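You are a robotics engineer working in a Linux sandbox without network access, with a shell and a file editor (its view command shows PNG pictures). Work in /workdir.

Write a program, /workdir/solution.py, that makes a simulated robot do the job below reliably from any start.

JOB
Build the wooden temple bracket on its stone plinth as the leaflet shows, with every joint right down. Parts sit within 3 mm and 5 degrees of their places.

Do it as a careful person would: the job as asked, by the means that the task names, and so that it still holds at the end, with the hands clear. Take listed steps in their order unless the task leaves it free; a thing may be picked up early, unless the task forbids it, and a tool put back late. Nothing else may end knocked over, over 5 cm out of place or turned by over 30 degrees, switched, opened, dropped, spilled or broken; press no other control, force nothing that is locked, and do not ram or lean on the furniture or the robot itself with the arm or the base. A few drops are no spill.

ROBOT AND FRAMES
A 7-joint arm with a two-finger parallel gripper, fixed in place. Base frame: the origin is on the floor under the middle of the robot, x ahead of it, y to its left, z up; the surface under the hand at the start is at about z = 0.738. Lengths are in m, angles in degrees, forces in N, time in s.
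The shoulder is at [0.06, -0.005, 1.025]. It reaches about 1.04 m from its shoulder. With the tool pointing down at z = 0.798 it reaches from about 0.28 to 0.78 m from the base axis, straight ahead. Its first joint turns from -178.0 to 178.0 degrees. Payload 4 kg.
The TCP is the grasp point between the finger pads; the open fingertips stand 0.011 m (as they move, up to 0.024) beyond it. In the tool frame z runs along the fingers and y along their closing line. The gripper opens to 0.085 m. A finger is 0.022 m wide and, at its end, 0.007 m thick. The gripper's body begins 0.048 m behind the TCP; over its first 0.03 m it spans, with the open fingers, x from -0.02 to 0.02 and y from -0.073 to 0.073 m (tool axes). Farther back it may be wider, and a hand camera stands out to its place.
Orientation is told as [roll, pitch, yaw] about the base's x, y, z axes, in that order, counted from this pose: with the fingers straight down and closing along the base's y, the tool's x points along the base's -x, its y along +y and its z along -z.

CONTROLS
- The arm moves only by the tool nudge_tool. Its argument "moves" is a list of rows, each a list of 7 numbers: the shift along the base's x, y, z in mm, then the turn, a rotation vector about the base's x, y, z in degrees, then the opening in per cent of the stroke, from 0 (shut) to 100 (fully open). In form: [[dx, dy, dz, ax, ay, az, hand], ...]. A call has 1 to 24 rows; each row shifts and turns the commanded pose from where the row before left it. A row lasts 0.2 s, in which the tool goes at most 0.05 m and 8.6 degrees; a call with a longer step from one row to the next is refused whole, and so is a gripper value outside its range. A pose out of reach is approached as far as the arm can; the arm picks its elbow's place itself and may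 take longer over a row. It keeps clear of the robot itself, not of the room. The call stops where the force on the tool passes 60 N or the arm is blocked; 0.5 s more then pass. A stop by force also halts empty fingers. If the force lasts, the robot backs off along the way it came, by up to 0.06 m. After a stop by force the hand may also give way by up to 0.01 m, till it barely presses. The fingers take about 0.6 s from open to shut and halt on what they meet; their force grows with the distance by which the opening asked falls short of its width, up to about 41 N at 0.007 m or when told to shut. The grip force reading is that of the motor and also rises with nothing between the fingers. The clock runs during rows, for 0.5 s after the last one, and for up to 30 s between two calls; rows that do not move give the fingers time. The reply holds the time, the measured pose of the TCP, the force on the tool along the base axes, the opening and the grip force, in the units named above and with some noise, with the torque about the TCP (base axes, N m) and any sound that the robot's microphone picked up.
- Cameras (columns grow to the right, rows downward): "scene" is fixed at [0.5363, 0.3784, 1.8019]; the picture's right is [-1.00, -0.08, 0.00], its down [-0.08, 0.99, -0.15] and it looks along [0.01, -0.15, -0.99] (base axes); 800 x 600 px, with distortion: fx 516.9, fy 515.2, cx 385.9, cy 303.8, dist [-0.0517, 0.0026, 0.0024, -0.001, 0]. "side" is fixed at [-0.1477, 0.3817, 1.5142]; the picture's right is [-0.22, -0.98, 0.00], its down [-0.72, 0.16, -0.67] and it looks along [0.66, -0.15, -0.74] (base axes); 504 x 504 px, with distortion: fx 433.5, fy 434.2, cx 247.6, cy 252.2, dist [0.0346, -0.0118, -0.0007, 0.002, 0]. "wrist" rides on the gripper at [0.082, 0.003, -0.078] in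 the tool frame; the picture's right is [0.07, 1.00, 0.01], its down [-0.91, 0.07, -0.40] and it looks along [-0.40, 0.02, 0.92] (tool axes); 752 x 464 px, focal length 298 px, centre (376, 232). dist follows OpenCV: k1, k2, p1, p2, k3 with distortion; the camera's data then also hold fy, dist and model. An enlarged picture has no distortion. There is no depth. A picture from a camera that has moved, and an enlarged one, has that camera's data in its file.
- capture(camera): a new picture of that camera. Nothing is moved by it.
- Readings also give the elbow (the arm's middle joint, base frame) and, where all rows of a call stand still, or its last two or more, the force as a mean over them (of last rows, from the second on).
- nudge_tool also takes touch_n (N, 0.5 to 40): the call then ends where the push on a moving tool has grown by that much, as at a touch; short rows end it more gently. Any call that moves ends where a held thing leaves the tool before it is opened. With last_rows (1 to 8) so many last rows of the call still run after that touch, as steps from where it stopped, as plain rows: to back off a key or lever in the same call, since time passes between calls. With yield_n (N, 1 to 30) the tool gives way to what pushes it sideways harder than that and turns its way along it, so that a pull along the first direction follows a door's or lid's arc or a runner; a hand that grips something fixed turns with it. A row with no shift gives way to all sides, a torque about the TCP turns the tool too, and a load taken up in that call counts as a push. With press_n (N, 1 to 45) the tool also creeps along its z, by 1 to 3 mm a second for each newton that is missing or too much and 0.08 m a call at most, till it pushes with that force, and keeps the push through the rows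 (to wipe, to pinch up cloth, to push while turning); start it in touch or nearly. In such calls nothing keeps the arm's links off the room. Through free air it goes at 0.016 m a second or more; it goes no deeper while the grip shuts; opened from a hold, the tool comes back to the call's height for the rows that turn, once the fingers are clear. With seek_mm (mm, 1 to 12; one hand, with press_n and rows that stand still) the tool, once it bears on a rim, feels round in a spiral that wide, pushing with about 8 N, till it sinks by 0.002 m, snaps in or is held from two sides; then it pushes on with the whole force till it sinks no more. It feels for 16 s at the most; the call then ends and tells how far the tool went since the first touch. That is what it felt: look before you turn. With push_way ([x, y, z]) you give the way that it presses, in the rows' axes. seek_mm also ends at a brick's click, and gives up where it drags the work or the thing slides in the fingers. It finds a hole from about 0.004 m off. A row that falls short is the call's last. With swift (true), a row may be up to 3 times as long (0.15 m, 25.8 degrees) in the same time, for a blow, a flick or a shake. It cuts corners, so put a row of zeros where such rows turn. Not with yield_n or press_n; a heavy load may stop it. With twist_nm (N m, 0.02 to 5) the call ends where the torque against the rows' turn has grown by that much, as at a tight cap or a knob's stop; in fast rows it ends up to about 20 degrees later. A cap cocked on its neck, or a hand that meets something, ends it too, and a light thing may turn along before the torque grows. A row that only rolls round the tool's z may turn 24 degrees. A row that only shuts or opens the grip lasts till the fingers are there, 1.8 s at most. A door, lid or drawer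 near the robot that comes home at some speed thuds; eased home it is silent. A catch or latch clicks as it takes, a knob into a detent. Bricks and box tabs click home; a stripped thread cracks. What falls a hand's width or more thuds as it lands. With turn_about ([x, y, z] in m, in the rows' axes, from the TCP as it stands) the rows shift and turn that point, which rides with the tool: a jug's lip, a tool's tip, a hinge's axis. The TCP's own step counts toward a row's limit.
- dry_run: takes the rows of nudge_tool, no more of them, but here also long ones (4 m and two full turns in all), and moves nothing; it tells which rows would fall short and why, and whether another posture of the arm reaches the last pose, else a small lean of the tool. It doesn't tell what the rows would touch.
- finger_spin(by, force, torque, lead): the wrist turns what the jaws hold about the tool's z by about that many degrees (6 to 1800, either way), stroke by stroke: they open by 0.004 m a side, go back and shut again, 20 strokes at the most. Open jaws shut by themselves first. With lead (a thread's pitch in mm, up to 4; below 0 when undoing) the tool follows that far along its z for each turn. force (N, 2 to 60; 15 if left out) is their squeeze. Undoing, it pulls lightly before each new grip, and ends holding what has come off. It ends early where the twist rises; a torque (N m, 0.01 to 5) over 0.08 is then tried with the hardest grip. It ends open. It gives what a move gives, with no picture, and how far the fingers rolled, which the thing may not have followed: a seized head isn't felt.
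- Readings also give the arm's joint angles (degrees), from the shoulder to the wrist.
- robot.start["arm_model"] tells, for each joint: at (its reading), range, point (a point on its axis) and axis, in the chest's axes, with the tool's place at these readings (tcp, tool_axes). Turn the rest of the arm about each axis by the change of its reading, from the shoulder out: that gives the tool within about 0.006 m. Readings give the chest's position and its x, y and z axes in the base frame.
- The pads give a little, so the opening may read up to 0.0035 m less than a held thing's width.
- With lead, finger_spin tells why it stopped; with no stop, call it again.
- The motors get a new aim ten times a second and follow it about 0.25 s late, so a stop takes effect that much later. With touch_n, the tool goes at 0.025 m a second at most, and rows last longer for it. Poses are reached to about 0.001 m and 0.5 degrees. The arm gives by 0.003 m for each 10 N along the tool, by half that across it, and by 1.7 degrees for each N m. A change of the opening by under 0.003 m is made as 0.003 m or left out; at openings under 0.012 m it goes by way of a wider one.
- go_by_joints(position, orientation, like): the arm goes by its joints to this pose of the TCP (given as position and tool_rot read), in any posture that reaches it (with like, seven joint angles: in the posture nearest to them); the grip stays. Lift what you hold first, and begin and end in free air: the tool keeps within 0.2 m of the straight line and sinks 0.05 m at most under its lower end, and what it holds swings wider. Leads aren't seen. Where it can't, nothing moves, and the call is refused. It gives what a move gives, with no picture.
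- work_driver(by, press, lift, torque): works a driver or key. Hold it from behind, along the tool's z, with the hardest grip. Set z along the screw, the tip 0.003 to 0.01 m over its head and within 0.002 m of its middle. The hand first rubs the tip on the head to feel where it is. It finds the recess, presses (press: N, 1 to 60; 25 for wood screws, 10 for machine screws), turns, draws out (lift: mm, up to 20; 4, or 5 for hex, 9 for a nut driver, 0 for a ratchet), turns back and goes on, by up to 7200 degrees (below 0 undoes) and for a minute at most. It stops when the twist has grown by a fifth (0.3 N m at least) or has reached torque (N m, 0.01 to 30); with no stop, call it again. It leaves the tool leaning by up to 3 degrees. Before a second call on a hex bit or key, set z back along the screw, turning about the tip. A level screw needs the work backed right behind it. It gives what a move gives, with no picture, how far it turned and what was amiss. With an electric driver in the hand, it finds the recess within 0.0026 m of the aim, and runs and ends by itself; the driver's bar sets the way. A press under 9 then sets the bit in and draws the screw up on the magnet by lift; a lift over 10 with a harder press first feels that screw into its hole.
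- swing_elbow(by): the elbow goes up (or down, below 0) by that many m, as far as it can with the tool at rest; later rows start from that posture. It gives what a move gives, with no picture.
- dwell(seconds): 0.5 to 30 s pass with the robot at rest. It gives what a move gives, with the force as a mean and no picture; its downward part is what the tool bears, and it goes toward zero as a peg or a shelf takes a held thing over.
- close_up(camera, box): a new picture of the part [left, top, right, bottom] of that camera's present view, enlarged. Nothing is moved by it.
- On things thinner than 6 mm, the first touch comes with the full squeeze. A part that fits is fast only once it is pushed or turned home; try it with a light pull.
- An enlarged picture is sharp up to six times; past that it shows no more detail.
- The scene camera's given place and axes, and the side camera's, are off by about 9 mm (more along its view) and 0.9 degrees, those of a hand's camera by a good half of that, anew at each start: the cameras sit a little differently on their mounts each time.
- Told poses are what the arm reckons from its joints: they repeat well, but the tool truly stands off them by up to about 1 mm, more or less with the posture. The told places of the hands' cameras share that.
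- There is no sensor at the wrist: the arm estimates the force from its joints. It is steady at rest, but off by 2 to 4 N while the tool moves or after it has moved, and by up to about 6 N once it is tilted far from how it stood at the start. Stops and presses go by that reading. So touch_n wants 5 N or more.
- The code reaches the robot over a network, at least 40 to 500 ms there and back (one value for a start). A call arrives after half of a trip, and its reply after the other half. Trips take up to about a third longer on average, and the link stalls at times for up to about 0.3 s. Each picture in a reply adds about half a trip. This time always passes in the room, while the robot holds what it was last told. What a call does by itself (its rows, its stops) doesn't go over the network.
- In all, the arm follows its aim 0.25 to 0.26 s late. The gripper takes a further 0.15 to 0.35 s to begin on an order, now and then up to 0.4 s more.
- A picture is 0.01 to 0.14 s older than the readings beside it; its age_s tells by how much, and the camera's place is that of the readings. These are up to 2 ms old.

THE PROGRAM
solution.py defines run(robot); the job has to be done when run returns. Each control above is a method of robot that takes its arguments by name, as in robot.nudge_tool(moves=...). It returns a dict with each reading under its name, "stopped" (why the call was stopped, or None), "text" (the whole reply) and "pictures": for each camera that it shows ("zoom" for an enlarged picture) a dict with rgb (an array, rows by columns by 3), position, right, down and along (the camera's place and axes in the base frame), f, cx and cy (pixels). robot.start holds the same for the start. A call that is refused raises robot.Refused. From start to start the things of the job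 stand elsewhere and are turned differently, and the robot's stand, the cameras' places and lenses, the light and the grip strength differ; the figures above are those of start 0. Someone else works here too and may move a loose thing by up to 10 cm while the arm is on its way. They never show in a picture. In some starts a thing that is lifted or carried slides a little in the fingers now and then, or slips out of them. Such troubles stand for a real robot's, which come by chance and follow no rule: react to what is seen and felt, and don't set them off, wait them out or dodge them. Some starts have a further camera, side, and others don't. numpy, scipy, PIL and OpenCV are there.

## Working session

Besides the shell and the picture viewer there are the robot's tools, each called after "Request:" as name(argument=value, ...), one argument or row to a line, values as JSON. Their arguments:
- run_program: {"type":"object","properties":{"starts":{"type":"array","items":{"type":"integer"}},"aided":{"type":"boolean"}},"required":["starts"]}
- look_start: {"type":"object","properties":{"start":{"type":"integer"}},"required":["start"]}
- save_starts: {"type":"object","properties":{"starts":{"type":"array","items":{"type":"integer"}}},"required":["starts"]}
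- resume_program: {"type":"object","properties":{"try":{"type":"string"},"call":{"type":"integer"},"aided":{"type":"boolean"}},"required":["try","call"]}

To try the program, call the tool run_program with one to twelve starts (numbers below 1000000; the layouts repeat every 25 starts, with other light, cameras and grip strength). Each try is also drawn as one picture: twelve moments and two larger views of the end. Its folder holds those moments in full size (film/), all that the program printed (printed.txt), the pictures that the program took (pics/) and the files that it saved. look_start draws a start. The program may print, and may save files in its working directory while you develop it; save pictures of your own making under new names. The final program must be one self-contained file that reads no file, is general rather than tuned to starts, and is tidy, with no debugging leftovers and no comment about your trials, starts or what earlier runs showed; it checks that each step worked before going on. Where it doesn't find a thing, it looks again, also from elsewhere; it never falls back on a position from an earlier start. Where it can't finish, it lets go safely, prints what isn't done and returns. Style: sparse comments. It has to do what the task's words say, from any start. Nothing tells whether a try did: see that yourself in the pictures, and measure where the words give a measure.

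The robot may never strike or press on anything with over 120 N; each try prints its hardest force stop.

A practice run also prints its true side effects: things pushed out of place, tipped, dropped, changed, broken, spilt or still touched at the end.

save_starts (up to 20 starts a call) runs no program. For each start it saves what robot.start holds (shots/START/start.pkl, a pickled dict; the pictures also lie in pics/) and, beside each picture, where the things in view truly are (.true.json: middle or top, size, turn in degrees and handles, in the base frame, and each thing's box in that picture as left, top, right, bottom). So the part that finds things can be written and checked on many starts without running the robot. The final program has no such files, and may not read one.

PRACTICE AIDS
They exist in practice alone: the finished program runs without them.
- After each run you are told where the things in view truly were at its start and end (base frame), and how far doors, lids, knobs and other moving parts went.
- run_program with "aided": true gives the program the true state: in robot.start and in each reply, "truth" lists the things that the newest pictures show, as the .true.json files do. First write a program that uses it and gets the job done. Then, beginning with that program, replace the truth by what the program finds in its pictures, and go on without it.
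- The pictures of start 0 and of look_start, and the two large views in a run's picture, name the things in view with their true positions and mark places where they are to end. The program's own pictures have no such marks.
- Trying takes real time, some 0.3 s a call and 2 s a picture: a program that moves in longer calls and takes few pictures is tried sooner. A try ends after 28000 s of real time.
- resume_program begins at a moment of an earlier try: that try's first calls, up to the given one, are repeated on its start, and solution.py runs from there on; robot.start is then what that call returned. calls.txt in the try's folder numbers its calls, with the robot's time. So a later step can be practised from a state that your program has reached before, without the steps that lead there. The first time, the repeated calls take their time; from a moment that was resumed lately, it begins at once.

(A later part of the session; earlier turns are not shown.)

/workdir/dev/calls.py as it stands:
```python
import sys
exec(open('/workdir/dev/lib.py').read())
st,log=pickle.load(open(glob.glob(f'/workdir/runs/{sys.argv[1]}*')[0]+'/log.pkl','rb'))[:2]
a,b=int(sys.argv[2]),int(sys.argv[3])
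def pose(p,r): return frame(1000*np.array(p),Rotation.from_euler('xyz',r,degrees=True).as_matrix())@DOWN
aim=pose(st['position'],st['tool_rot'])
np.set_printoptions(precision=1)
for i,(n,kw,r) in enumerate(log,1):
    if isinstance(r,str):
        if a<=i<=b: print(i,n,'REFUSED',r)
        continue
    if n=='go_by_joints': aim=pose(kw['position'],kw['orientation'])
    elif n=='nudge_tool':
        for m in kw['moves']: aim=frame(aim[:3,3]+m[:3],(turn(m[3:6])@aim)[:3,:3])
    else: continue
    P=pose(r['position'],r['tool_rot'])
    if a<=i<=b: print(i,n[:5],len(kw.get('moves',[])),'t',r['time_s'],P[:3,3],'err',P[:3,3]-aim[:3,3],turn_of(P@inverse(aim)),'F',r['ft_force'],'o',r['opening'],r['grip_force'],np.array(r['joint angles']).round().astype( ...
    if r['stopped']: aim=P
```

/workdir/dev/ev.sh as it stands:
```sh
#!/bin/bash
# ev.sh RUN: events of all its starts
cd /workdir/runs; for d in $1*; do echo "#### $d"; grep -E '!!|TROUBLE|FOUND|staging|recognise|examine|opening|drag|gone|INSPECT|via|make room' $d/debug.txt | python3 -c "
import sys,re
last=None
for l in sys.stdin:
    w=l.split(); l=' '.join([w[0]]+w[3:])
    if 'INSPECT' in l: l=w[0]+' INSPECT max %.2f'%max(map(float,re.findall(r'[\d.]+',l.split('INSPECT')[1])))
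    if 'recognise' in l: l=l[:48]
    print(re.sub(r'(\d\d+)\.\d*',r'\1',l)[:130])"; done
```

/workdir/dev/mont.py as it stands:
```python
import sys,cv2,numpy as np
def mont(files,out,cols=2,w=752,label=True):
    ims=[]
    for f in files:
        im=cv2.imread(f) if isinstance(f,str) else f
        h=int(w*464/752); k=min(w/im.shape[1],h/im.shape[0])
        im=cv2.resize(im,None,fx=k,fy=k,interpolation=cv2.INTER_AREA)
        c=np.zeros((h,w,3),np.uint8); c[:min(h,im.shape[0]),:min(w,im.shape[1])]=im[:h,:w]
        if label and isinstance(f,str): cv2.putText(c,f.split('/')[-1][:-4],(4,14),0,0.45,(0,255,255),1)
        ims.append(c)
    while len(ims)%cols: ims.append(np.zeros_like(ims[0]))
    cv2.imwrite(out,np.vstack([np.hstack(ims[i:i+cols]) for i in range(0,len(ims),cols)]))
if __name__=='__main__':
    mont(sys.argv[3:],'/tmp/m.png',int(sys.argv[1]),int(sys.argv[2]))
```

Request:
run_program(
  starts=[10,14,15,17,18,19,20,21,23,24],
)

```text
start 10: the program ran to its end; ended at 2155 s after 813 calls; force stops 0; side effects: none; picture: runs/022_start10/film.png
truly, at the start (base frame, m): stone plinth middle [0.538, 0.29, 0.757], turned 180.0 degrees; round column middle [0.344, 0.206, 0.764], turned 54.0 degrees; large cross block middle [0.637, 0.027, 0.747], turned -153.0 degrees; short blue arm middle [0.322, 0.622, 0.748], turned -77.0 degrees; short green arm middle [0.315, 0.342, 0.747], turned -86.0 degrees; grooved block middle [0.592, -0.073, 0.742], turned 105.0 degrees; grooved block middle [0.721, 0.081, 0.742], turned -37.0 degrees; grooved block middle [0.453, -0.044, 0.742], turned 40.0 degrees; grooved block middle [0.577, 0.169, 0.742], turned 130.0 degrees; small cross block middle [0.592, 0.109, 0.742], turned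 10.0 degrees; long blue arm middle [0.516, 0.577, 0.748], turned -179.0 degrees; long green arm middle [0.42, 0.474, 0.747], turned -9.0 degrees; grooved block middle [0.718, 0.155, 0.742], turned 54.0 degrees; grooved block middle [0.495, 0.052, 0.742], turned -6.0 degrees; grooved block middle [0.41, 0.096, 0.742], turned -46.0 degrees; grooved block middle [0.517, 0.144, 0.742], turned 147.0 degrees
truly, at the end (base frame, m): stone plinth middle [0.538, 0.29, 0.757], turned 180.0 degrees; round column middle [0.539, 0.289, 0.8], turned -91.0 degrees; large cross block middle [0.5, 0.387, 0.792], turned 139.0 degrees; short blue arm middle [0.499, 0.402, 0.78], turned -152.0 degrees; short green arm middle [0.499, 0.404, 0.777], turned -44.0 degrees; grooved block middle [0.561, 0.433, 0.748], turned 157.0 degrees; grooved block middle [0.637, 0.617, 0.742], turned 58.0 degrees; grooved block middle [0.406, 0.337, 0.742], turned 124.0 degrees; grooved block middle [0.466, 0.372, 0.747], turned 10.0 degrees; small cross block middle [0.478, 0.46, 0.779], turned 148.0 degrees; long blue arm middle [0.478, 0.459, 0.761], turned -122.0 degrees; long green arm middle [0.479, 0.459, 0.757], turned -32.0 degrees; grooved block middle [0.435, 0.487, 0.769], turned -32.0 degrees; grooved block middle [0.361, 0.294, 0.742], turned 163.0 degrees; grooved block middle [0.533, 0.499, 0.742], turned -32.0 degrees; grooved block middle [0.501, 0.497, 0.779], turned -122.0 degrees
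221  the grooved block is not where it was
400  the blue beam does not sit right
421  retry green beam
432  the tower is not as it was
759  the blue beam is not where it was
TIME CAP

start 14: the program ran to its end; ended at 624 s after 409 calls; force stops 0; side effects: none; picture: runs/022_start14/film.png
truly, at the start (base frame, m): stone plinth middle [0.512, 0.301, 0.761], turned -37.0 degrees; round column middle [0.807, 0.269, 0.768], turned -134.0 degrees; large cross block middle [0.664, 0.121, 0.752], turned 174.0 degrees; short blue arm middle [0.277, 0.333, 0.752], turned 49.0 degrees; short green arm middle [0.135, 0.419, 0.752], turned -84.0 degrees; grooved block middle [0.561, 0.125, 0.746], turned -62.0 degrees; grooved block middle [0.695, -0.069, 0.746], turned -41.0 degrees; grooved block middle [0.831, 0.331, 0.746], turned -125.0 degrees; grooved block middle [0.566, 0.018, 0.746], turned 130.0 degrees; small cross block middle [0.797, 0.016, 0.746], turned -28.0 degrees; long blue arm middle [0.283, 0.528, 0.752], turned -134.0 degrees; long green arm middle [0.443, 0.214, 0.752], turned -45.0 degrees; grooved block middle [0.749, 0.048, 0.746], turned -176.0 degrees; grooved block middle [0.656, 0.351, 0.746], turned 4.0 degrees; grooved block middle [0.617, 0.245, 0.746], turned -61.0 degrees; grooved block middle [0.721, 0.194, 0.746], turned 83.0 degrees
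truly, at the end (base frame, m): stone plinth middle [0.512, 0.301, 0.761], turned -37.0 degrees; round column middle [0.513, 0.301, 0.804], turned -127.0 degrees; large cross block middle [0.512, 0.302, 0.842], turned 53.0 degrees; short blue arm middle [0.512, 0.302, 0.861], turned -38.0 degrees; short green arm middle [0.512, 0.302, 0.861], turned 53.0 degrees; grooved block middle [0.54, 0.338, 0.881], turned 52.0 degrees; grooved block middle [0.459, 0.233, 0.919], turned 142.0 degrees; grooved block middle [0.445, 0.355, 0.919], turned -128.0 degrees; grooved block middle [0.581, 0.249, 0.919], turned -128.0 degrees; small cross block middle [0.512, 0.302, 0.881], turned 52.0 degrees; long blue arm middle [0.513, 0.302, 0.899], turned -38.0 degrees; long green arm middle [0.512, 0.302, 0.899], turned 52.0 degrees; grooved block middle [0.565, 0.37, 0.919], turned 143.0 degrees; grooved block middle [0.476, 0.33, 0.881], turned -38.0 degrees; grooved block middle [0.548, 0.275, 0.881], turned 143.0 degrees; grooved block middle [0.485, 0.266, 0.881], turned 52.0 degrees
409 END 0

start 15: the program ran to its end; ended at 2174 s after 963 calls; force stops 0; side effects: none; picture: runs/022_start15/film.png
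truly, at the start (base frame, m): stone plinth middle [0.481, 0.308, 0.761], turned -31.0 degrees; round column middle [0.675, 0.181, 0.768], turned -147.0 degrees; large cross block middle [0.587, 0.378, 0.752], turned 84.0 degrees; short blue arm middle [0.4, 0.179, 0.752], turned 133.0 degrees; short green arm middle [0.196, 0.353, 0.752], turned -34.0 degrees; grooved block middle [0.783, 0.349, 0.748], turned 95.0 degrees; grooved block middle [0.813, 0.242, 0.748], turned -86.0 degrees; grooved block middle [0.732, 0.173, 0.748], turned 148.0 degrees; grooved block middle [0.566, 0.45, 0.748], turned 47.0 degrees; small cross block middle [0.704, 0.075, 0.748], turned -17.0 degrees; long blue arm middle [0.409, 0.386, 0.752], turned -135.0 degrees; long green arm middle [0.194, 0.57, 0.752], turned 57.0 degrees; grooved block middle [0.683, -0.027, 0.748], turned 61.0 degrees; grooved block middle [0.518, 0.094, 0.748], turned 161.0 degrees; grooved block middle [0.599, 0.286, 0.748], turned -175.0 degrees; grooved block middle [0.53, 0.194, 0.748], turned -58.0 degrees
truly, at the end (base frame, m): stone plinth middle [0.481, 0.308, 0.761], turned -31.0 degrees; round column middle [0.482, 0.309, 0.801], turned 149.0 degrees; large cross block middle [0.482, 0.309, 0.837], turned -121.0 degrees; short blue arm middle [0.482, 0.309, 0.854], turned 149.0 degrees; short green arm middle [0.482, 0.31, 0.854], turned 60.0 degrees; grooved block middle [0.413, 0.35, 0.908], turned 60.0 degrees; grooved block middle [0.523, 0.379, 0.909], turned -30.0 degrees; grooved block middle [0.551, 0.269, 0.909], turned 61.0 degrees; grooved block middle [0.503, 0.346, 0.873], turned 60.0 degrees; small cross block middle [0.482, 0.31, 0.873], turned 60.0 degrees; long blue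 arm middle [0.483, 0.309, 0.889], turned 150.0 degrees; long green arm middle [0.482, 0.309, 0.89], turned -120.0 degrees; grooved block middle [0.442, 0.239, 0.908], turned -29.0 degrees; grooved block middle [0.461, 0.273, 0.873], turned -120.0 degrees; grooved block middle [0.519, 0.288, 0.873], turned 150.0 degrees; grooved block middle [0.446, 0.33, 0.873], turned -30.0 degrees
125  retry short green arm
187  retry grooved block
391  retry green beam
667  the hand was stopped on its way
789  the hand was stopped on its way
896  no free way for the hand
TIME CAP

start 17: the program ran to its end; ended at 635 s after 427 calls; force stops 0; side effects: none; picture: runs/022_start17/film.png
truly, at the start (base frame, m): stone plinth middle [0.5, 0.333, 0.771], turned -107.0 degrees; round column middle [0.723, 0.118, 0.778], turned -166.0 degrees; large cross block middle [0.765, 0.062, 0.761], turned -155.0 degrees; short blue arm middle [0.348, 0.24, 0.761], turned -80.0 degrees; short green arm middle [0.106, 0.453, 0.761], turned -15.0 degrees; grooved block middle [0.602, 0.204, 0.756], turned -5.0 degrees; grooved block middle [0.511, 0.106, 0.756], turned -149.0 degrees; grooved block middle [0.655, 0.242, 0.756], turned 59.0 degrees; grooved block middle [0.438, 0.137, 0.756], turned -67.0 degrees; small cross block middle [0.506, 0.034, 0.756], turned 53.0 degrees; long blue arm middle [0.283, 0.52, 0.761], turned -129.0 degrees; long green arm middle [0.246, 0.585, 0.761], turned 38.0 degrees; grooved block middle [0.567, 0.02, 0.756], turned 0.0 degrees; grooved block middle [0.646, 0.008, 0.756], turned 130.0 degrees; grooved block middle [0.642, -0.077, 0.756], turned 116.0 degrees; grooved block middle [0.517, 0.193, 0.756], turned 134.0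 degrees
truly, at the end (base frame, m): stone plinth middle [0.5, 0.333, 0.771], turned -107.0 degrees; round column middle [0.501, 0.333, 0.813], turned 164.0 degrees; large cross block middle [0.501, 0.332, 0.851], turned -16.0 degrees; short blue arm middle [0.501, 0.332, 0.87], turned 74.0 degrees; short green arm middle [0.501, 0.332, 0.87], turned -16.0 degrees; grooved block middle [0.514, 0.375, 0.89], turned 74.0 degrees; grooved block middle [0.477, 0.25, 0.927], turned 163.0 degrees; grooved block middle [0.544, 0.32, 0.889], turned 165.0 degrees; grooved block middle [0.458, 0.344, 0.89], turned -16.0 degrees; small cross block middle [0.502, 0.332, 0.889], turned -16.0 degrees; long blue arm middle [0.501, 0.332, 0.907], turned 74.0 degrees; long green arm middle [0.501, 0.332, 0.907], turned 164.0 degrees; grooved block middle [0.525, 0.414, 0.927], turned -17.0 degrees; grooved block middle [0.584, 0.309, 0.927], turned -107.0 degrees; grooved block middle [0.419, 0.355, 0.927], turned -107.0 degrees; grooved block middle [0.489, 0.289, 0.889], turned -106.0 degrees
427 END 0

start 18: the program ran to its end; ended at 976 s after 501 calls; force stops 0; side effects: none; picture: runs/022_start18/film.png
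truly, at the start (base frame, m): stone plinth middle [0.51, 0.261, 0.772], turned 139.0 degrees; round column middle [0.614, 0.338, 0.778], turned -165.0 degrees; large cross block middle [0.682, 0.296, 0.763], turned 3.0 degrees; short blue arm middle [0.377, 0.143, 0.763], turned -38.0 degrees; short green arm middle [0.412, 0.185, 0.763], turned -36.0 degrees; grooved block middle [0.499, 0.1, 0.759], turned -160.0 degrees; grooved block middle [0.596, 0.047, 0.759], turned 127.0 degrees; grooved block middle [0.675, -0.052, 0.759], turned -20.0 degrees; grooved block middle [0.775, -0.057, 0.759], turned -133.0 degrees; small cross block middle [0.738, 0.144, 0.759], turned 178.0 degrees; long blue arm middle [0.231, 0.425, 0.763], turned 132.0 degrees; long green arm middle [0.447, 0.406, 0.763], turned 44.0 degrees; grooved block middle [0.777, 0.082, 0.759], turned -84.0 degrees; grooved block middle [0.653, 0.167, 0.759], turned -37.0 degrees; grooved block middle [0.678, 0.113, 0.759], turned -127.0 degrees; grooved block middle [0.685, -0.15, 0.759], turned -126.0 degrees
truly, at the end (base frame, m): stone plinth middle [0.51, 0.261, 0.772], turned 139.0 degrees; round column middle [0.509, 0.261, 0.81], turned 139.0 degrees; large cross block middle [0.509, 0.261, 0.844], turned -131.0 degrees; short blue arm middle [0.51, 0.261, 0.861], turned -41.0 degrees; short green arm middle [0.509, 0.261, 0.861], turned 49.0 degrees; grooved block middle [0.479, 0.288, 0.879], turned 139.0 degrees; grooved block middle [0.536, 0.291, 0.879], turned -131.0 degrees; grooved block middle [0.567, 0.21, 0.912], turned 49.0 degrees; grooved block middle [0.458, 0.202, 0.912], turned -41.0 degrees; small cross block middle [0.509, 0.261, 0.879], turned 139.0 degrees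; long blue arm middle [0.509, 0.261, 0.895], turned 139.0 degrees; long green arm middle [0.509, 0.26, 0.895], turned 49.0 degrees; grooved block middle [0.452, 0.312, 0.912], turned -131.0 degrees; grooved block middle [0.54, 0.234, 0.879], turned -41.0 degrees; grooved block middle [0.483, 0.231, 0.879], turned 49.0 degrees; grooved block middle [0.56, 0.318, 0.912], turned -41.0 degrees
299  the long green arm is not where it was
501 END 0

start 19: the program ran to its end; ended at 931 s after 483 calls; force stops 0; side effects: none; picture: runs/022_start19/film.png
truly, at the start (base frame, m): stone plinth middle [0.55, 0.025, 0.757], turned -89.0 degrees; round column middle [0.591, -0.354, 0.765], turned -96.0 degrees; large cross block middle [0.407, -0.285, 0.748], turned 126.0 degrees; short blue arm middle [0.394, 0.009, 0.748], turned 116.0 degrees; short green arm middle [0.383, 0.253, 0.748], turned -88.0 degrees; grooved block middle [0.768, -0.25, 0.742], turned 7.0 degrees; grooved block middle [0.561, -0.154, 0.742], turned 162.0 degrees; grooved block middle [0.377, -0.181, 0.742], turned 68.0 degrees; grooved block middle [0.717, -0.142, 0.742], turned -72.0 degrees; small cross block middle [0.374, -0.086, 0.742], turned 25.0 degrees; long blue arm middle [0.514, 0.127, 0.748], turned 1.0 degrees; long green arm middle [0.534, 0.407, 0.748], turned -10.0 degrees; grooved block middle [0.481, -0.082, 0.742], turned 18.0 degrees; grooved block middle [0.653, -0.16, 0.742], turned -43.0 degrees; grooved block middle [0.507, -0.258, 0.742], turned 88.0 degrees; grooved block middle [0.378, -0.367, 0.742], turned -24.0 degrees
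truly, at the end (base frame, m): stone plinth middle [0.55, 0.025, 0.757], turned -89.0 degrees; round column middle [0.55, 0.025, 0.801], turned -179.0 degrees; large cross block middle [0.55, 0.025, 0.839], turned 1.0 degrees; short blue arm middle [0.549, 0.025, 0.858], turned 91.0 degrees; short green arm middle [0.549, 0.025, 0.858], turned 1.0 degrees; grooved block middle [0.636, 0.026, 0.916], turned 91.0 degrees; grooved block middle [0.548, 0.07, 0.878], turned -89.0 degrees; grooved block middle [0.551, -0.062, 0.916], turned -179.0 degrees; grooved block middle [0.504, 0.024, 0.878], turned 1.0 degrees; small cross block middle [0.549, 0.025, 0.878], turned -89.0 degrees; long blue arm middle [0.549, 0.025, 0.896], turned 91.0 degrees; long green arm middle [0.549, 0.025, 0.896], turned 1.0 degrees; grooved block middle [0.55, -0.021, 0.878], turned 91.0 degrees; grooved block middle [0.595, 0.026, 0.878], turned 1.0 degrees; grooved block middle [0.547, 0.112, 0.916], turned -179.0 degrees; grooved block middle [0.462, 0.023, 0.916], turned 91.0 degrees
118  the short blue arm is not where it was
483 END 0

start 20: the program ran to its end; ended at 625 s after 422 calls; force stops 0; side effects: none; picture: runs/022_start20/film.png
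truly, at the start (base frame, m): stone plinth middle [0.52, 0.234, 0.769], turned -54.0 degrees; round column middle [0.664, 0.235, 0.776], turned 114.0 degrees; large cross block middle [0.706, 0.025, 0.76], turned 99.0 degrees; short blue arm middle [0.619, 0.349, 0.76], turned -60.0 degrees; short green arm middle [0.146, 0.415, 0.76], turned 112.0 degrees; grooved block middle [0.644, -0.037, 0.754], turned -34.0 degrees; grooved block middle [0.587, -0.078, 0.754], turned -1.0 degrees; grooved block middle [0.552, 0.101, 0.754], turned 15.0 degrees; grooved block middle [0.403, 0.183, 0.754], turned 155.0 degrees; small cross block middle [0.412, 0.084, 0.754], turned -109.0 degrees; long blue arm middle [0.447, 0.317, 0.76], turned -146.0 degrees; long green arm middle [0.262, 0.588, 0.76], turned -136.0 degrees; grooved block middle [0.454, 0.047, 0.754], turned -7.0 degrees; grooved block middle [0.754, 0.157, 0.754], turned -81.0 degrees; grooved block middle [0.543, 0.02, 0.754], turned 7.0 degrees; grooved block middle [0.695, 0.091, 0.754], turned -41.0 degrees
truly, at the end (base frame, m): stone plinth middle [0.52, 0.234, 0.769], turned -54.0 degrees; round column middle [0.521, 0.234, 0.812], turned 36.0 degrees; large cross block middle [0.521, 0.234, 0.849], turned 37.0 degrees; short blue arm middle [0.521, 0.234, 0.868], turned -53.0 degrees; short green arm middle [0.521, 0.234, 0.868], turned -143.0 degrees; grooved block middle [0.588, 0.285, 0.925], turned 127.0 degrees; grooved block middle [0.452, 0.182, 0.925], turned -54.0 degrees; grooved block middle [0.494, 0.27, 0.887], turned -53.0 degrees; grooved block middle [0.547, 0.199, 0.887], turned -53.0 degrees; small cross block middle [0.521, 0.234, 0.887], turned 127.0 degrees; long blue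 arm middle [0.521, 0.234, 0.905], turned 127.0 degrees; long green arm middle [0.52, 0.234, 0.905], turned -143.0 degrees; grooved block middle [0.557, 0.261, 0.887], turned -143.0 degrees; grooved block middle [0.469, 0.302, 0.925], turned -144.0 degrees; grooved block middle [0.485, 0.207, 0.887], turned 37.0 degrees; grooved block middle [0.572, 0.165, 0.925], turned 36.0 degrees
215  retry grooved block
422 END 0

start 21: the program ran to its end; ended at 925 s after 455 calls; force stops 0; side effects: none; picture: runs/022_start21/film.png
truly, at the start (base frame, m): stone plinth middle [0.536, 0.284, 0.759], turned -55.0 degrees; round column middle [0.758, -0.01, 0.765], turned -169.0 degrees; large cross block middle [0.675, 0.219, 0.75], turned 165.0 degrees; short blue arm middle [0.343, 0.277, 0.75], turned -9.0 degrees; short green arm middle [0.164, 0.41, 0.75], turned 149.0 degrees; grooved block middle [0.356, 0.345, 0.746], turned -111.0 degrees; grooved block middle [0.599, 0.057, 0.746], turned -130.0 degrees; grooved block middle [0.675, 0.034, 0.746], turned -73.0 degrees; grooved block middle [0.723, 0.311, 0.746], turned 116.0 degrees; small cross block middle [0.403, 0.181, 0.746], turned 58.0 degrees; long blue arm middle [0.438, 0.474, 0.75], turned 49.0 degrees; long green arm middle [0.295, 0.562, 0.75], turned 53.0 degrees; grooved block middle [0.511, 0.157, 0.746], turned 54.0 degrees; grooved block middle [0.579, 0.182, 0.746], turned -33.0 degrees; grooved block middle [0.826, 0.245, 0.746], turned 137.0 degrees; grooved block middle [0.699, 0.361, 0.746], turned 84.0 degrees
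truly, at the end (base frame, m): stone plinth middle [0.536, 0.284, 0.759], turned -55.0 degrees; round column middle [0.537, 0.285, 0.797], turned -145.0 degrees; large cross block middle [0.538, 0.284, 0.83], turned -145.0 degrees; short blue arm middle [0.538, 0.284, 0.846], turned -55.0 degrees; short green arm middle [0.538, 0.285, 0.846], turned -146.0 degrees; grooved block middle [0.58, 0.223, 0.897], turned 35.0 degrees; grooved block middle [0.495, 0.348, 0.897], turned 35.0 degrees; grooved block middle [0.6, 0.328, 0.897], turned 125.0 degrees; grooved block middle [0.505, 0.262, 0.864], turned 34.0 degrees; small cross block middle [0.538, 0.285, 0.864], turned -56.0 degrees; long blue arm middle [0.538, 0.285, 0.879], turned -55.0 degrees; long green arm middle [0.538, 0.285, 0.879], turned 35.0 degrees; grooved block middle [0.516, 0.317, 0.864], turned -55.0 degrees; grooved block middle [0.561, 0.252, 0.864], turned 125.0 degrees; grooved block middle [0.475, 0.242, 0.897], turned 125.0 degrees; grooved block middle [0.57, 0.307, 0.864], turned 35.0 degrees
118  retry large cross block
434  retry green beam
455 END 0

start 23: the program ran to its end; ended at 1046 s after 562 calls; force stops 0; side effects: none; picture: runs/022_start23/film.png
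truly, at the start (base frame, m): stone plinth middle [0.508, 0.311, 0.767], turned 44.0 degrees; round column middle [0.627, 0.073, 0.774], turned -44.0 degrees; large cross block middle [0.834, 0.241, 0.759], turned -139.0 degrees; short blue arm middle [0.279, 0.331, 0.759], turned -16.0 degrees; short green arm middle [0.167, 0.398, 0.759], turned -54.0 degrees; grooved block middle [0.493, 0.135, 0.754], turned 159.0 degrees; grooved block middle [0.601, 0.114, 0.754], turned -136.0 degrees; grooved block middle [0.383, 0.231, 0.754], turned 11.0 degrees; grooved block middle [0.516, 0.188, 0.754], turned -138.0 degrees; small cross block middle [0.662, -0.012, 0.754], turned -26.0 degrees; long blue arm middle [0.277, 0.622, 0.759], turned -128.0 degrees; long green arm middle [0.436, 0.397, 0.759], turned 54.0 degrees; grooved block middle [0.859, 0.104, 0.754], turned 13.0 degrees; grooved block middle [0.758, 0.128, 0.754], turned 176.0 degrees; grooved block middle [0.752, 0.303, 0.754], turned -145.0 degrees; grooved block middle [0.732, -0.011, 0.754], turned 118.0 degrees
truly, at the end (base frame, m): stone plinth middle [0.508, 0.311, 0.767], turned 44.0 degrees; round column middle [0.507, 0.312, 0.806], turned -136.0 degrees; large cross block middle [0.508, 0.312, 0.839], turned 134.0 degrees; short blue arm middle [0.508, 0.311, 0.856], turned 45.0 degrees; short green arm middle [0.508, 0.312, 0.856], turned -45.0 degrees; grooved block middle [0.48, 0.34, 0.874], turned 134.0 degrees; grooved block middle [0.536, 0.283, 0.874], turned 135.0 degrees; grooved block middle [0.479, 0.283, 0.874], turned -135.0 degrees; grooved block middle [0.536, 0.34, 0.874], turned 44.0 degrees; small cross block middle [0.508, 0.312, 0.874], turned -135.0 degrees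; long blue arm middle [0.508, 0.312, 0.889], turned -135.0 degrees; long green arm middle [0.508, 0.312, 0.889], turned -45.0 degrees; grooved block middle [0.562, 0.257, 0.907], turned 44.0 degrees; grooved block middle [0.454, 0.258, 0.907], turned 134.0 degrees; grooved block middle [0.563, 0.366, 0.907], turned 134.0 degrees; grooved block middle [0.455, 0.366, 0.907], turned -136.0 degrees
228  retry grooved block
305  retry long green arm
314  retry long green arm
325  retry long green arm
520  the tower is not as it was
562 END 0

start 24: the program ran to its end; ended at 2451 s after 932 calls; force stops 0; side effects: none; picture: runs/022_start24/film.png
truly, at the start (base frame, m): stone plinth middle [0.501, 0.373, 0.77], turned -128.0 degrees; round column middle [0.464, 0.213, 0.778], turned 61.0 degrees; large cross block middle [0.736, 0.108, 0.761], turned -109.0 degrees; short blue arm middle [0.3, 0.376, 0.761], turned -48.0 degrees; short green arm middle [0.119, 0.492, 0.761], turned 140.0 degrees; grooved block middle [0.736, 0.264, 0.755], turned -160.0 degrees; grooved block middle [0.652, 0.224, 0.755], turned 129.0 degrees; grooved block middle [0.667, 0.462, 0.755], turned -159.0 degrees; grooved block middle [0.615, 0.126, 0.755], turned 122.0 degrees; small cross block middle [0.816, 0.202, 0.755], turned 71.0 degrees; long blue arm middle [0.372, 0.553, 0.761], turned 51.0 degrees; long green arm middle [0.42, 0.469, 0.761], turned -154.0 degrees; grooved block middle [0.628, 0.062, 0.755], turned -110.0 degrees; grooved block middle [0.613, 0.285, 0.755], turned 175.0 degrees; grooved block middle [0.6, 0.51, 0.755], turned 135.0 degrees; grooved block middle [0.758, 0.336, 0.755], turned -24.0 degrees
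truly, at the end (base frame, m): stone plinth middle [0.501, 0.373, 0.77], turned -128.0 degrees; round column middle [0.501, 0.373, 0.815], turned -38.0 degrees; large cross block middle [0.501, 0.373, 0.854], turned -38.0 degrees; short blue arm middle [0.501, 0.374, 0.873], turned 52.0 degrees; short green arm middle [0.501, 0.374, 0.873], turned 142.0 degrees; grooved block middle [0.446, 0.304, 0.933], turned 142.0 degrees; grooved block middle [0.465, 0.402, 0.894], turned 142.0 degrees; grooved block middle [0.537, 0.345, 0.894], turned 141.0 degrees; grooved block middle [0.571, 0.318, 0.933], turned -128.0 degrees; small cross block middle [0.501, 0.373, 0.894], turned 141.0 degrees; long blue arm middle [0.5, 0.373, 0.912], turned 52.0 degrees; long green arm middle [0.501, 0.373, 0.912], turned 142.0 degrees; grooved block middle [0.431, 0.428, 0.933], turned 52.0 degrees; grooved block middle [0.472, 0.337, 0.894], turned 52.0 degrees; grooved block middle [0.53, 0.41, 0.894], turned 52.0 degrees; grooved block middle [0.556, 0.443, 0.933], turned -38.0 degrees
 76  no free way for the hand
155  the short blue arm did not come up
247  retry grooved block
848  the hand was stopped on its way
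863  no free way for the hand
913  no free way for the hand
TIME CAP
```

```bash
cd /workdir/runs; awk '$1>=370 && $1<=441' 022_start10/debug.txt | grep -vE 'locate|gripped' | cut -c1-150
```

```text
373  711  671 held [-0.15  0.74 -0.69] [ 0.04 -0.27 -0.22] (0.96)
373  711  671 tower [-0.03 -0.35 -0.  ] 0.88 (0.00)
373  711  671   sight ([-0.47  0.27 25.01] [0.21 0.26 0.41]) F [ 1.  -0.6 -0.5]
378  717  677 held [-0.   -0.01  0.11] [ 0.01 -0.06  0.01] (0.95)
378  717  677   sight ([-0.45  0.1  11.36] [ 0.45 -0.21  0.07]) F [ 0.5 -0.7 -0.4]
380  720  685 held [ 0.02 -0.07 -0.03] [ 0.01 -0.05  0.03] (0.94)
380  720  685   sight ([-0.15  0.06 -0.51] [0.09 0.14 0.07]) F [ 0.9 -0.7  0. ]
383  724  690 tower [-0.19 -0.47 -0.  ] 0.89 (0.94 0.98)
383  724  690 SEATED blue beam [-0.08 -0.08 -0.  ] 0.01
383  724  690 sits blue beam 0.92 106.25 [ 0.17  0.11 -0.94] 0.76
383  724  690 === plan blue beam [526.38 511.43 742.18] (7 10.42 15.00 [-35.12  -0.    28.65])
392  743  702 held [0.02 0.71 0.14] [ 0.03 -0.47 -0.11] (0.94)
392  743  702 tower [ 0.02  0.34 -0.  ] 0.76 (0.00)
392  743  702   sight ([-0.1   0.65 24.42] [-0.24 -0.29 -0.07]) F [-0.5 -0.8 -0.1]
395  746  705 held [ 0.03  0.07 -0.35] [ 0.02 -0.16 -0.04] (0.93)
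395  746  705   sight ([ 0.02 -0.4  11.25] [ 0.07 -0.05 -0.03]) F [ 0.2  0.1 -0.6]
397  750  712 held [ 0.06  0.02 -0.22] [ 0.01 -0.14 -0.  ] (0.95)
397  750  712   sight ([-0.06 -0.64 -0.24] [ 0.04 -0.24 -0.03]) F [-0.3  0.1  0.4]
400  754  718 tower [ 0.12  0.45 -0.  ] 0.86 (0.94 0.98)
400  754  718 SEATED blue beam [ 0.1   0.22 -0.  ] -0.10
400  754  718 sits blue beam 0.94 106.25 [0.07 0.06 0.37] 2.37
400  754  718 TROUBLE the blue beam does not sit right
408  774  728 follow plinth 0.76 [0. 0. 0.]
408  774  729   fitted [-0.17 -0.2  -0.  ] (0.53 0.87 0.87 0.75 0.85 0.88 0.83 0.91 0.82 0.87 0.84 0.94 0.57 0.84 0.83 0.97 0.77 0.81)
408  774  729 sits blue beam 0.88 425.50 [0.01 0.06 0.06] 0.40
408  774  729 sits blue beam 0.89 474.75 [ 0.05  0.07 -0.28] -0.13
408  774  729 sits grooved block 0.84 308.75 [-0.18 -0.34 -0.3 ] -0.25
408  774  729 sits grooved block 0.90 326.75 [-0.4  -1.33  0.01] 0.13
408  774  729 === plan green beam [541.54 624.04 742.18] (7 13.54 15.00 [26.06  0.   41.81])
416  796  745 held [-0.48  0.64  0.22] [-0.   -0.7  -0.01] (0.96)
416  796  745 tower [-0.18 -0.14 -0.  ] 0.88 (0.93 0.95 0.97)
416  796  745   sight ([-0.19  0.47 36.79] [0.18 0.43 0.07]) F [ 1.4 -0.8 -0.7]
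419  800  748 held [-0.04 -0.07  0.12] [-0.01 -0.03  0.07] (1.00)
419  800  748   sight ([-0.17  0.11 22.93] [-0.11  0.14  0.01]) F [ 0.8 -1.1 -0.9]
421  805  761 held [-0.32  0.06 -1.09] [-0.01 -0.65  0.12] (0.99)
421  805  761   sight ([-1.01  0.02  2.55] [-0.38  0.48  0.33]) F [ 0.  -0.7  4.1]
421  805  761 TROUBLE retry green beam
424  810  772 held [ 0.22 -0.06  0.89] [-0.    0.89  0.01] (1.00)
424  810  772 tower [ 0.56  0.24 -0.  ] 0.87 (0.88 0.94 0.98)
424  810  772   sight ([ 1.04  0.21 35.51] [ 0.23 -0.98 -0.35]) F [ 0.   0.4 -0.7]
427  814  776 held [-0.08 -0.02  0.2 ] [-0.   -0.07  0.03] (1.00)
427  814  776   sight ([-0.16  0.51 23.63] [ 0.16 -0.2   0.12]) F [-0.3  0.2 -0.4]
429  819  788 held [0.88 0.03 0.06] [ 0.    0.43 -0.02] (1.00)
429  819  788   sight ([ 1.12 -0.63  0.41] [ 0.2  -0.63  0.15]) F [-0.3 -0.7  0.3]
432  823  797 tower [ 0.08 -0.27  0.  ] 0.67 (0.87 0.83 0.12 0.17)
432  823  797 TROUBLE the tower is not as it was
440  845  808 follow plinth 0.59 [0. 0. 0.]
440  845  808   fitted [-0.2 -0.1  0. ] (0.52 0.84 0.68 0.72 0.89 0.83 0.87 0.93 0.78 0.84 0.87 0.83 0.44 0.81 0.69 0.68 0.13 0.24 0.17)
440  845  809 sits green beam 0.59 280.50 [-1.51  1.14  0.42] 2.21
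440  845  809 sits blue beam 0.33 423.75 [-0.95  0.04 -0.15] 2.18
440  845  809 sits blue beam 0.14 476.00 [-0.53  0.13 -0.34] 0.80
440  845  809 sits grooved block 0.65 305.25 [-0.68  0.18  1.35] 2.89
440  845  809 sits grooved block 0.52 266.00 [-0.03  0.43  0.24] 0.47
440  845  809 sits grooved block 0.83 319.75 [-0.11 -0.25  0.17] 0.27
440  845  809 sits grooved block 0.56 321.25 [-0.73 -0.28  0.31] 1.54
440  845  809 sits long green arm 0.51 510.50 [ 0.07  0.65 -0.41] 0.32
440  845  809 sits grooved block 0.55 296.00 [ 0.27 -0.2  -0.54] -0.34
440  845  809 sits grooved block 0.41 313.00 [-0.28 -0.35 -0.5 ] -0.37
440  845  809 examine [452.94 290.24 925.5 ] (grooved block long green arm blue beam green beam)
```

```bash
cd /workdir/runs/022_start10; ls v4[0-4]*; python ../../dev/mont.py 2 752 v416_tower.jpg v424_tower.jpg v432_tower.jpg v440_fitted.jpg v440_fitted1.jpg v440_fitted2.jpg; cd /workdir; python dev/calls.py 022_start10 416 432 | cut -c1-220
```

```text
v400_tower.jpg
v408_fitted.jpg
v408_fitted1.jpg
v408_fitted2.jpg
v410_locate.jpg
v416_tower.jpg
v424_tower.jpg
v432_tower.jpg
v440_fitted.jpg
v440_fitted1.jpg
v440_fitted2.jpg
417 nudge 1 t 798.4 [451.9 254.4 977.5] err [3.9 2.2 2.1] [-0.4 -0.6  0.2] F [1.0, -1.1, -0.6] o 0.0189 28.1 [ 29  20   7  97 -20  58  77]  
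418 nudge 2 t 799.7 [451.7 254.6 972.1] err [3.7 2.2 1.7] [-0.5 -0.7  0.2] F [0.8, -1.1, -0.9] o 0.0189 28.7 [ 30  21   9  98 -21  57  78]  
420 nudge 17 t 804.7 [451.9 254.4 950.8] err [3.8 2.7 4. ] [-0.3 -1.   0.3] F [0.0, -0.7, 4.1] o 0.0189 27.6 [ 29  22   8 100 -22  54  80]  
422 nudge 11 t 808.5 [451.5 253.9 977. ] err [3.4 2.2 2.2] [-0.4 -0.4  0.3] F [-0.1, 0.8, -0.5] o 0.0189 28.0 [ 29  20   8  97 -20  58  78]  
423 nudge 5 t 810.4 [451.8 254.9 984. ] err [3.5 2.3 2.3] [-0.3 -0.4  0.2] F [0.0, 0.4, -0.7] o 0.0189 28.0 [ 29  20   8  96 -21  59  78]  
425 nudge 1 t 812.4 [451.9 255.2 977.4] err [3.4 3.1 2.3] [-0.2 -0.4  0.5] F [-0.1, 0.2, 0.1] o 0.0189 27.3 [ 29  21   8  97 -20  59  78]  
426 nudge 2 t 813.8 [452.  254.2 972.8] err [3.4 2.3 2.7] [-0.1 -0.4  0.4] F [-0.3, 0.2, -0.4] o 0.0189 27.2 [ 29  21   8  97 -20  58  78]  
428 nudge 17 t 818.9 [452.8 254.6 949.3] err [3.7 2.7 2.9] [-0.1 -0.3  0.3] F [-0.3, -0.7, 0.3] o 0.0189 27.6 [ 28  23   7  99 -21  54  80]  
430 nudge 2 t 821.3 [452.8 254.6 949.5] err [3.7 2.7 3.1] [-0.1 -0.3  0.3] F [0.2, -0.8, 0.6] o 0.0257 0.0 [ 28  22   7  99 -21  54  80]  
431 nudge 6 t 823.4 [452.8 254.5 981. ] err [3.7 2.6 2.6] [-0.1 -0.3  0.3] F [-0.2, 0.1, -1.4] o 0.0257 0.0 [ 28  20   7  96 -20  59  78]  
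```

View /tmp/m.png

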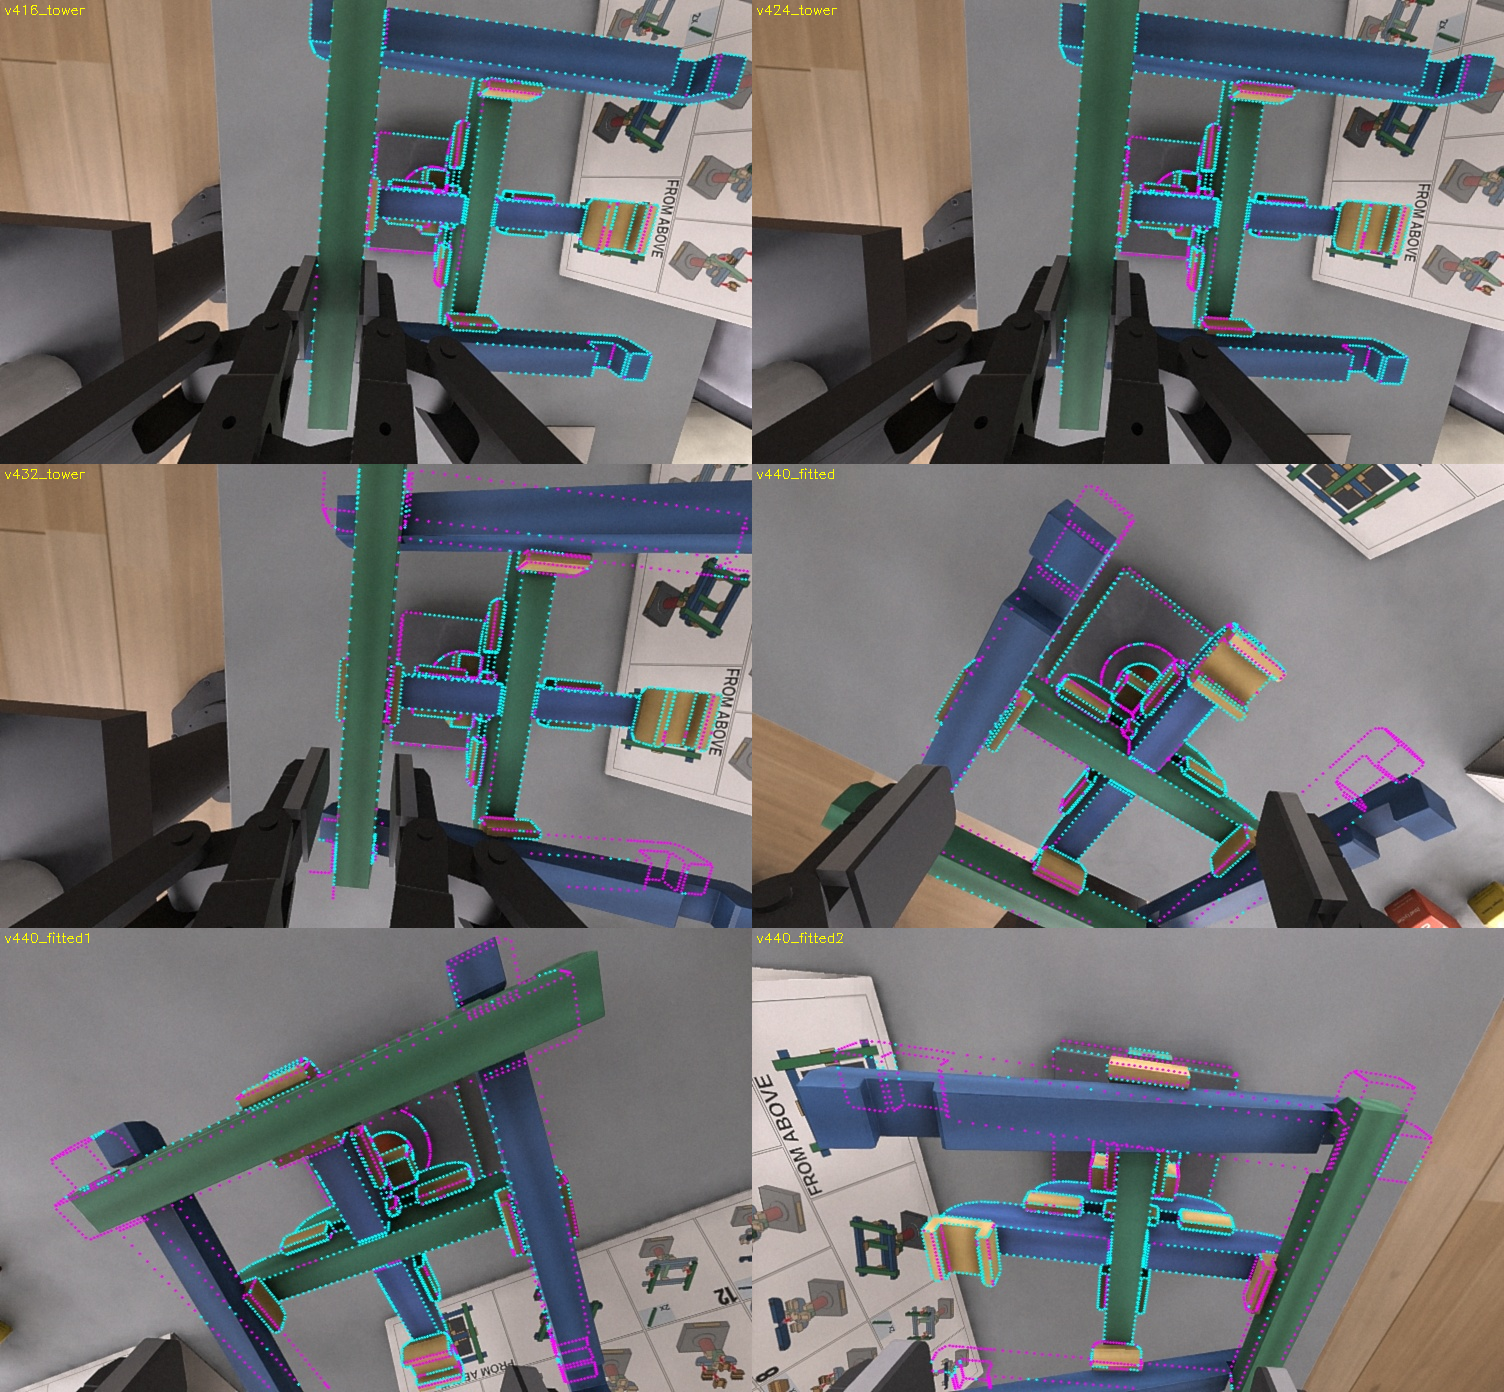

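```bash
cd /workdir; grep -E '^41[0-3]' runs/022_start10/debug.txt; dev/ev.sh 022_start10 | awk '$1>=440' | awk '!/recognise/ || !s[$1]++' | head -32; echo; awk '$1>=378 && $1<=415' runs/022_start15/debug.txt | grep -vE 'gripped' | cut -c1-140
```

```text
410  783  733 locate green beam [-7.19 -1.29  0.08] 0.98
413  789  737 gripped 18.90 18.75 [ 0.5 -0.7  0.2]
440 examine [452 290 925 ] (grooved block long green arm blue beam green beam)
462 recognise 9208 ((0.19 177) (0.18 166) (0.15 
469 recognise 2695 ((0.17 164) (0.16 165) (0.14 
477 recognise 2421 ((0.28 90) (0.27 90) (0.25 66
484 recognise 296 ((0.32 163) (0.30 18) (0.26 92
493 recognise 191 ((0.26 158) (0.25 85) (0.21 98
500 recognise 246 ((0.66 9) (0.27 168) (0.25 89)
500 FOUND blue beam [537 375 926] 0.67 9.07 201
507 recognise 1657 ((0.89 5) (0.53 88) (0.48 176
507 FOUND green beam [451 298 925] 0.89 4.76 186
514 recognise 310 ((0.11 126) (0.07 92) (0.07 53
521 recognise 220 ((0.17 74) (0.15 103) (0.08 90
521 examine [538 375 925 ] (grooved block long green arm blue beam)
557 recognise 1438 ((0.84 6) (0.61 82) (0.58 98)
557 FOUND blue beam [536 204 926] 0.84 6.21 196
564 recognise 255 ((0.08 63) (0.08 119) (0.08 89
571 recognise 535 ((0.18 154) (0.09 30) (0.08 96
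578 recognise 505 ((0.23 164) (0.17 16) (0.14 96
578 examine [537 205 925 ] (grooved block long green arm)
598 recognise 530 ((0.40 104) (0.24 99) (0.17 5)
613 recognise 396 ((0.32 91) (0.31 90) (0.27 61)
613 FOUND grooved block [538 204 913] 0.76 7.28 173
620 recognise 734 ((0.21 162) (0.13 27) (0.11 81
620 examine [538 289 893] (grooved block long green arm)
657 recognise 2144 ((0.20 63) (0.20 89) (0.19 71
664 recognise 679 ((0.23 155) (0.14 103) (0.12 3
683 examine [588 390 745] (grooved block long green arm)
726 recognise 647 ((0.27 83) (0.26 50) (0.22 129
733 recognise 642 ((0.35 172) (0.11 94) (0.11 90
740 recognise 586 ((0.36 140) (0.15 47) (0.12 87
740 === staging blue beam [537 375 926] 9.07 None
740 === staging blue beam [536 204 926] 6.21 None

379  527  558 locate green beam [-2.44 -2.37  0.01] 0.72
386  540  570 held [-3.63  0.15 -4.55] [-0.01 -2.33  0.1 ] (0.66 0.99)
386  540  570 tower [ 0.53  0.19 -0.  ] 0.81 (0.00 0.84 0.86)
386  540  570   sight ([ 4.39 -0.55 39.41] [-0.08 -2.25  0.23]) F [-0.4 -0.7 -0.7]
389  542  574 held [-0.04 -0.    0.13] [-0.    0.27  0.  ] (0.99)
389  542  574   sight ([-0.45 -0.31 21.68] [-0.06  0.35 -0.24]) F [-0.5 -0.9 -1.4]
391  546  591 held [-0.25  0.53  0.67] [ 0.04 -0.81 -0.42] (0.98)
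391  546  591   sight ([-1.17  1.15  2.08] [-0.4  -0.69  0.23]) F [ 0.9 -0.9  3.1]
391  546  591 TROUBLE retry green beam
394  550  604 held [-0.09  0.16  0.65] [ 0.02  0.4  -0.12] (0.99)
394  550  604 tower [-0.55  0.34 -0.  ] 0.84 (0.00 1.00 0.00)
394  550  604   sight ([-0.46  0.12 34.37] [0.02 0.41 0.26]) F [-0.5 -0.1  0.1]
397  552  607 held [-0.06  0.    0.46] [ 0.    0.31 -0.01] (0.99)
397  552  607   sight ([-0.45 -0.15 21.39] [ 0.05  0.3  -0.21]) F [ 0.3  0.2 -1.1]
399  556  621 held [-0.02  0.04  0.06] [ 0.    0.08 -0.02] (0.98)
399  556  621   sight ([-0.15 -0.61  0.71] [ 0.05  0.31 -0.21]) F [-0.1 -0.9  0.2]
402  560  632 tower [-0.01 -0.04 -0.  ] 0.67 (0.42 0.33 0.62 0.00)
402  560  632 TROUBLE the tower is not as it was
410  576  642 follow plinth 0.62 [0. 0. 0.]
410  576  642   fitted [-0.01  0.06 -0.  ] (0.57 0.54 0.65 0.53 0.93 0.77 0.75 0.74 0.82 0.84 0.84 0.86 0.32 0.74 0.86 0.79 0.38 0.21 0.15)
410  576  643 sits green beam 0.58 379.50 [0.22 1.26 3.07] 5.67
410  576  643 sits blue beam 0.74 487.75 [ 2.07 -1.3  -0.38] 3.01
410  576  643 sits blue beam 0.48 521.75 [-0.32  0.37  1.49] 3.45
410  576  643 sits grooved block 0.55 320.25 [ 0.42 -0.59 -0.13] 0.31
410  576  643 sits grooved block 0.61 319.50 [ 0.5  -0.13  0.14] 0.75
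410  576  643 sits grooved block 0.86 308.75 [ 0.27  0.75 -0.19] -0.14
410  576  643 sits grooved block 0.36 304.50 [ 0.47 -0.37 -0.68] 0.31
410  576  643 sits long green arm 0.53 549.75 [ 0.47  0.82 -0.02] 0.37
410  576  643 sits grooved block 0.47 327.25 [-0.15  0.52  0.2 ] 0.49
410  576  643 sits grooved block 0.50 316.00 [-0.28  0.01 -0.08] 0.15
410  576  643 examine [551.92 267.95 920.21] (grooved block long green arm blue beam green beam)
```

```bash
cd /workdir/runs/022_start15; python ../../dev/mont.py 2 752 v386_tower.jpg v394_tower.jpg v402_tower.jpg v410_fitted.jpg v410_fitted1.jpg v410_fitted2.jpg; awk '$1>=335 && $1<=378' debug.txt | grep -E 'plan|SEATED|sits|locate' | cut -c1-140
```

```text
340  460  490 SEATED grooved block [-0.69 -2.47 -0.  ] 0.29
340  460  490 sits grooved block 0.98 89.50 [-0.13 -0.15 -0.6 ] -0.49
340  460  490 === plan blue beam [393.5  478.76 747.33] (7 9.82 15.00 [-33.24   0.    28.58])
342  466  493 locate blue beam [ 0.28 -0.29 -0.18] 0.94
356  482  516 SEATED blue beam [-0.44 -1.75 -0.  ] 0.08
356  482  516 sits blue beam 0.97 104.50 [ 0.08 -0.04 -0.57] 0.83
356  482  516 === plan blue beam [221.9  533.51 747.33] (7 9.82 15.00 [-33.24   0.    28.58])
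360  493  523 locate blue beam [0.05 0.78 0.01] 0.95
375  516  552 SEATED blue beam [-0.75 -0.91 -0.  ] -0.35
375  516  552 sits blue beam 0.97 104.50 [ 0.08 -0.06 -0.78] 0.37
375  516  552 === plan green beam [352.93 498.52 747.33] (7 12.77 15.00 [-32.48   0.    25.73])
```

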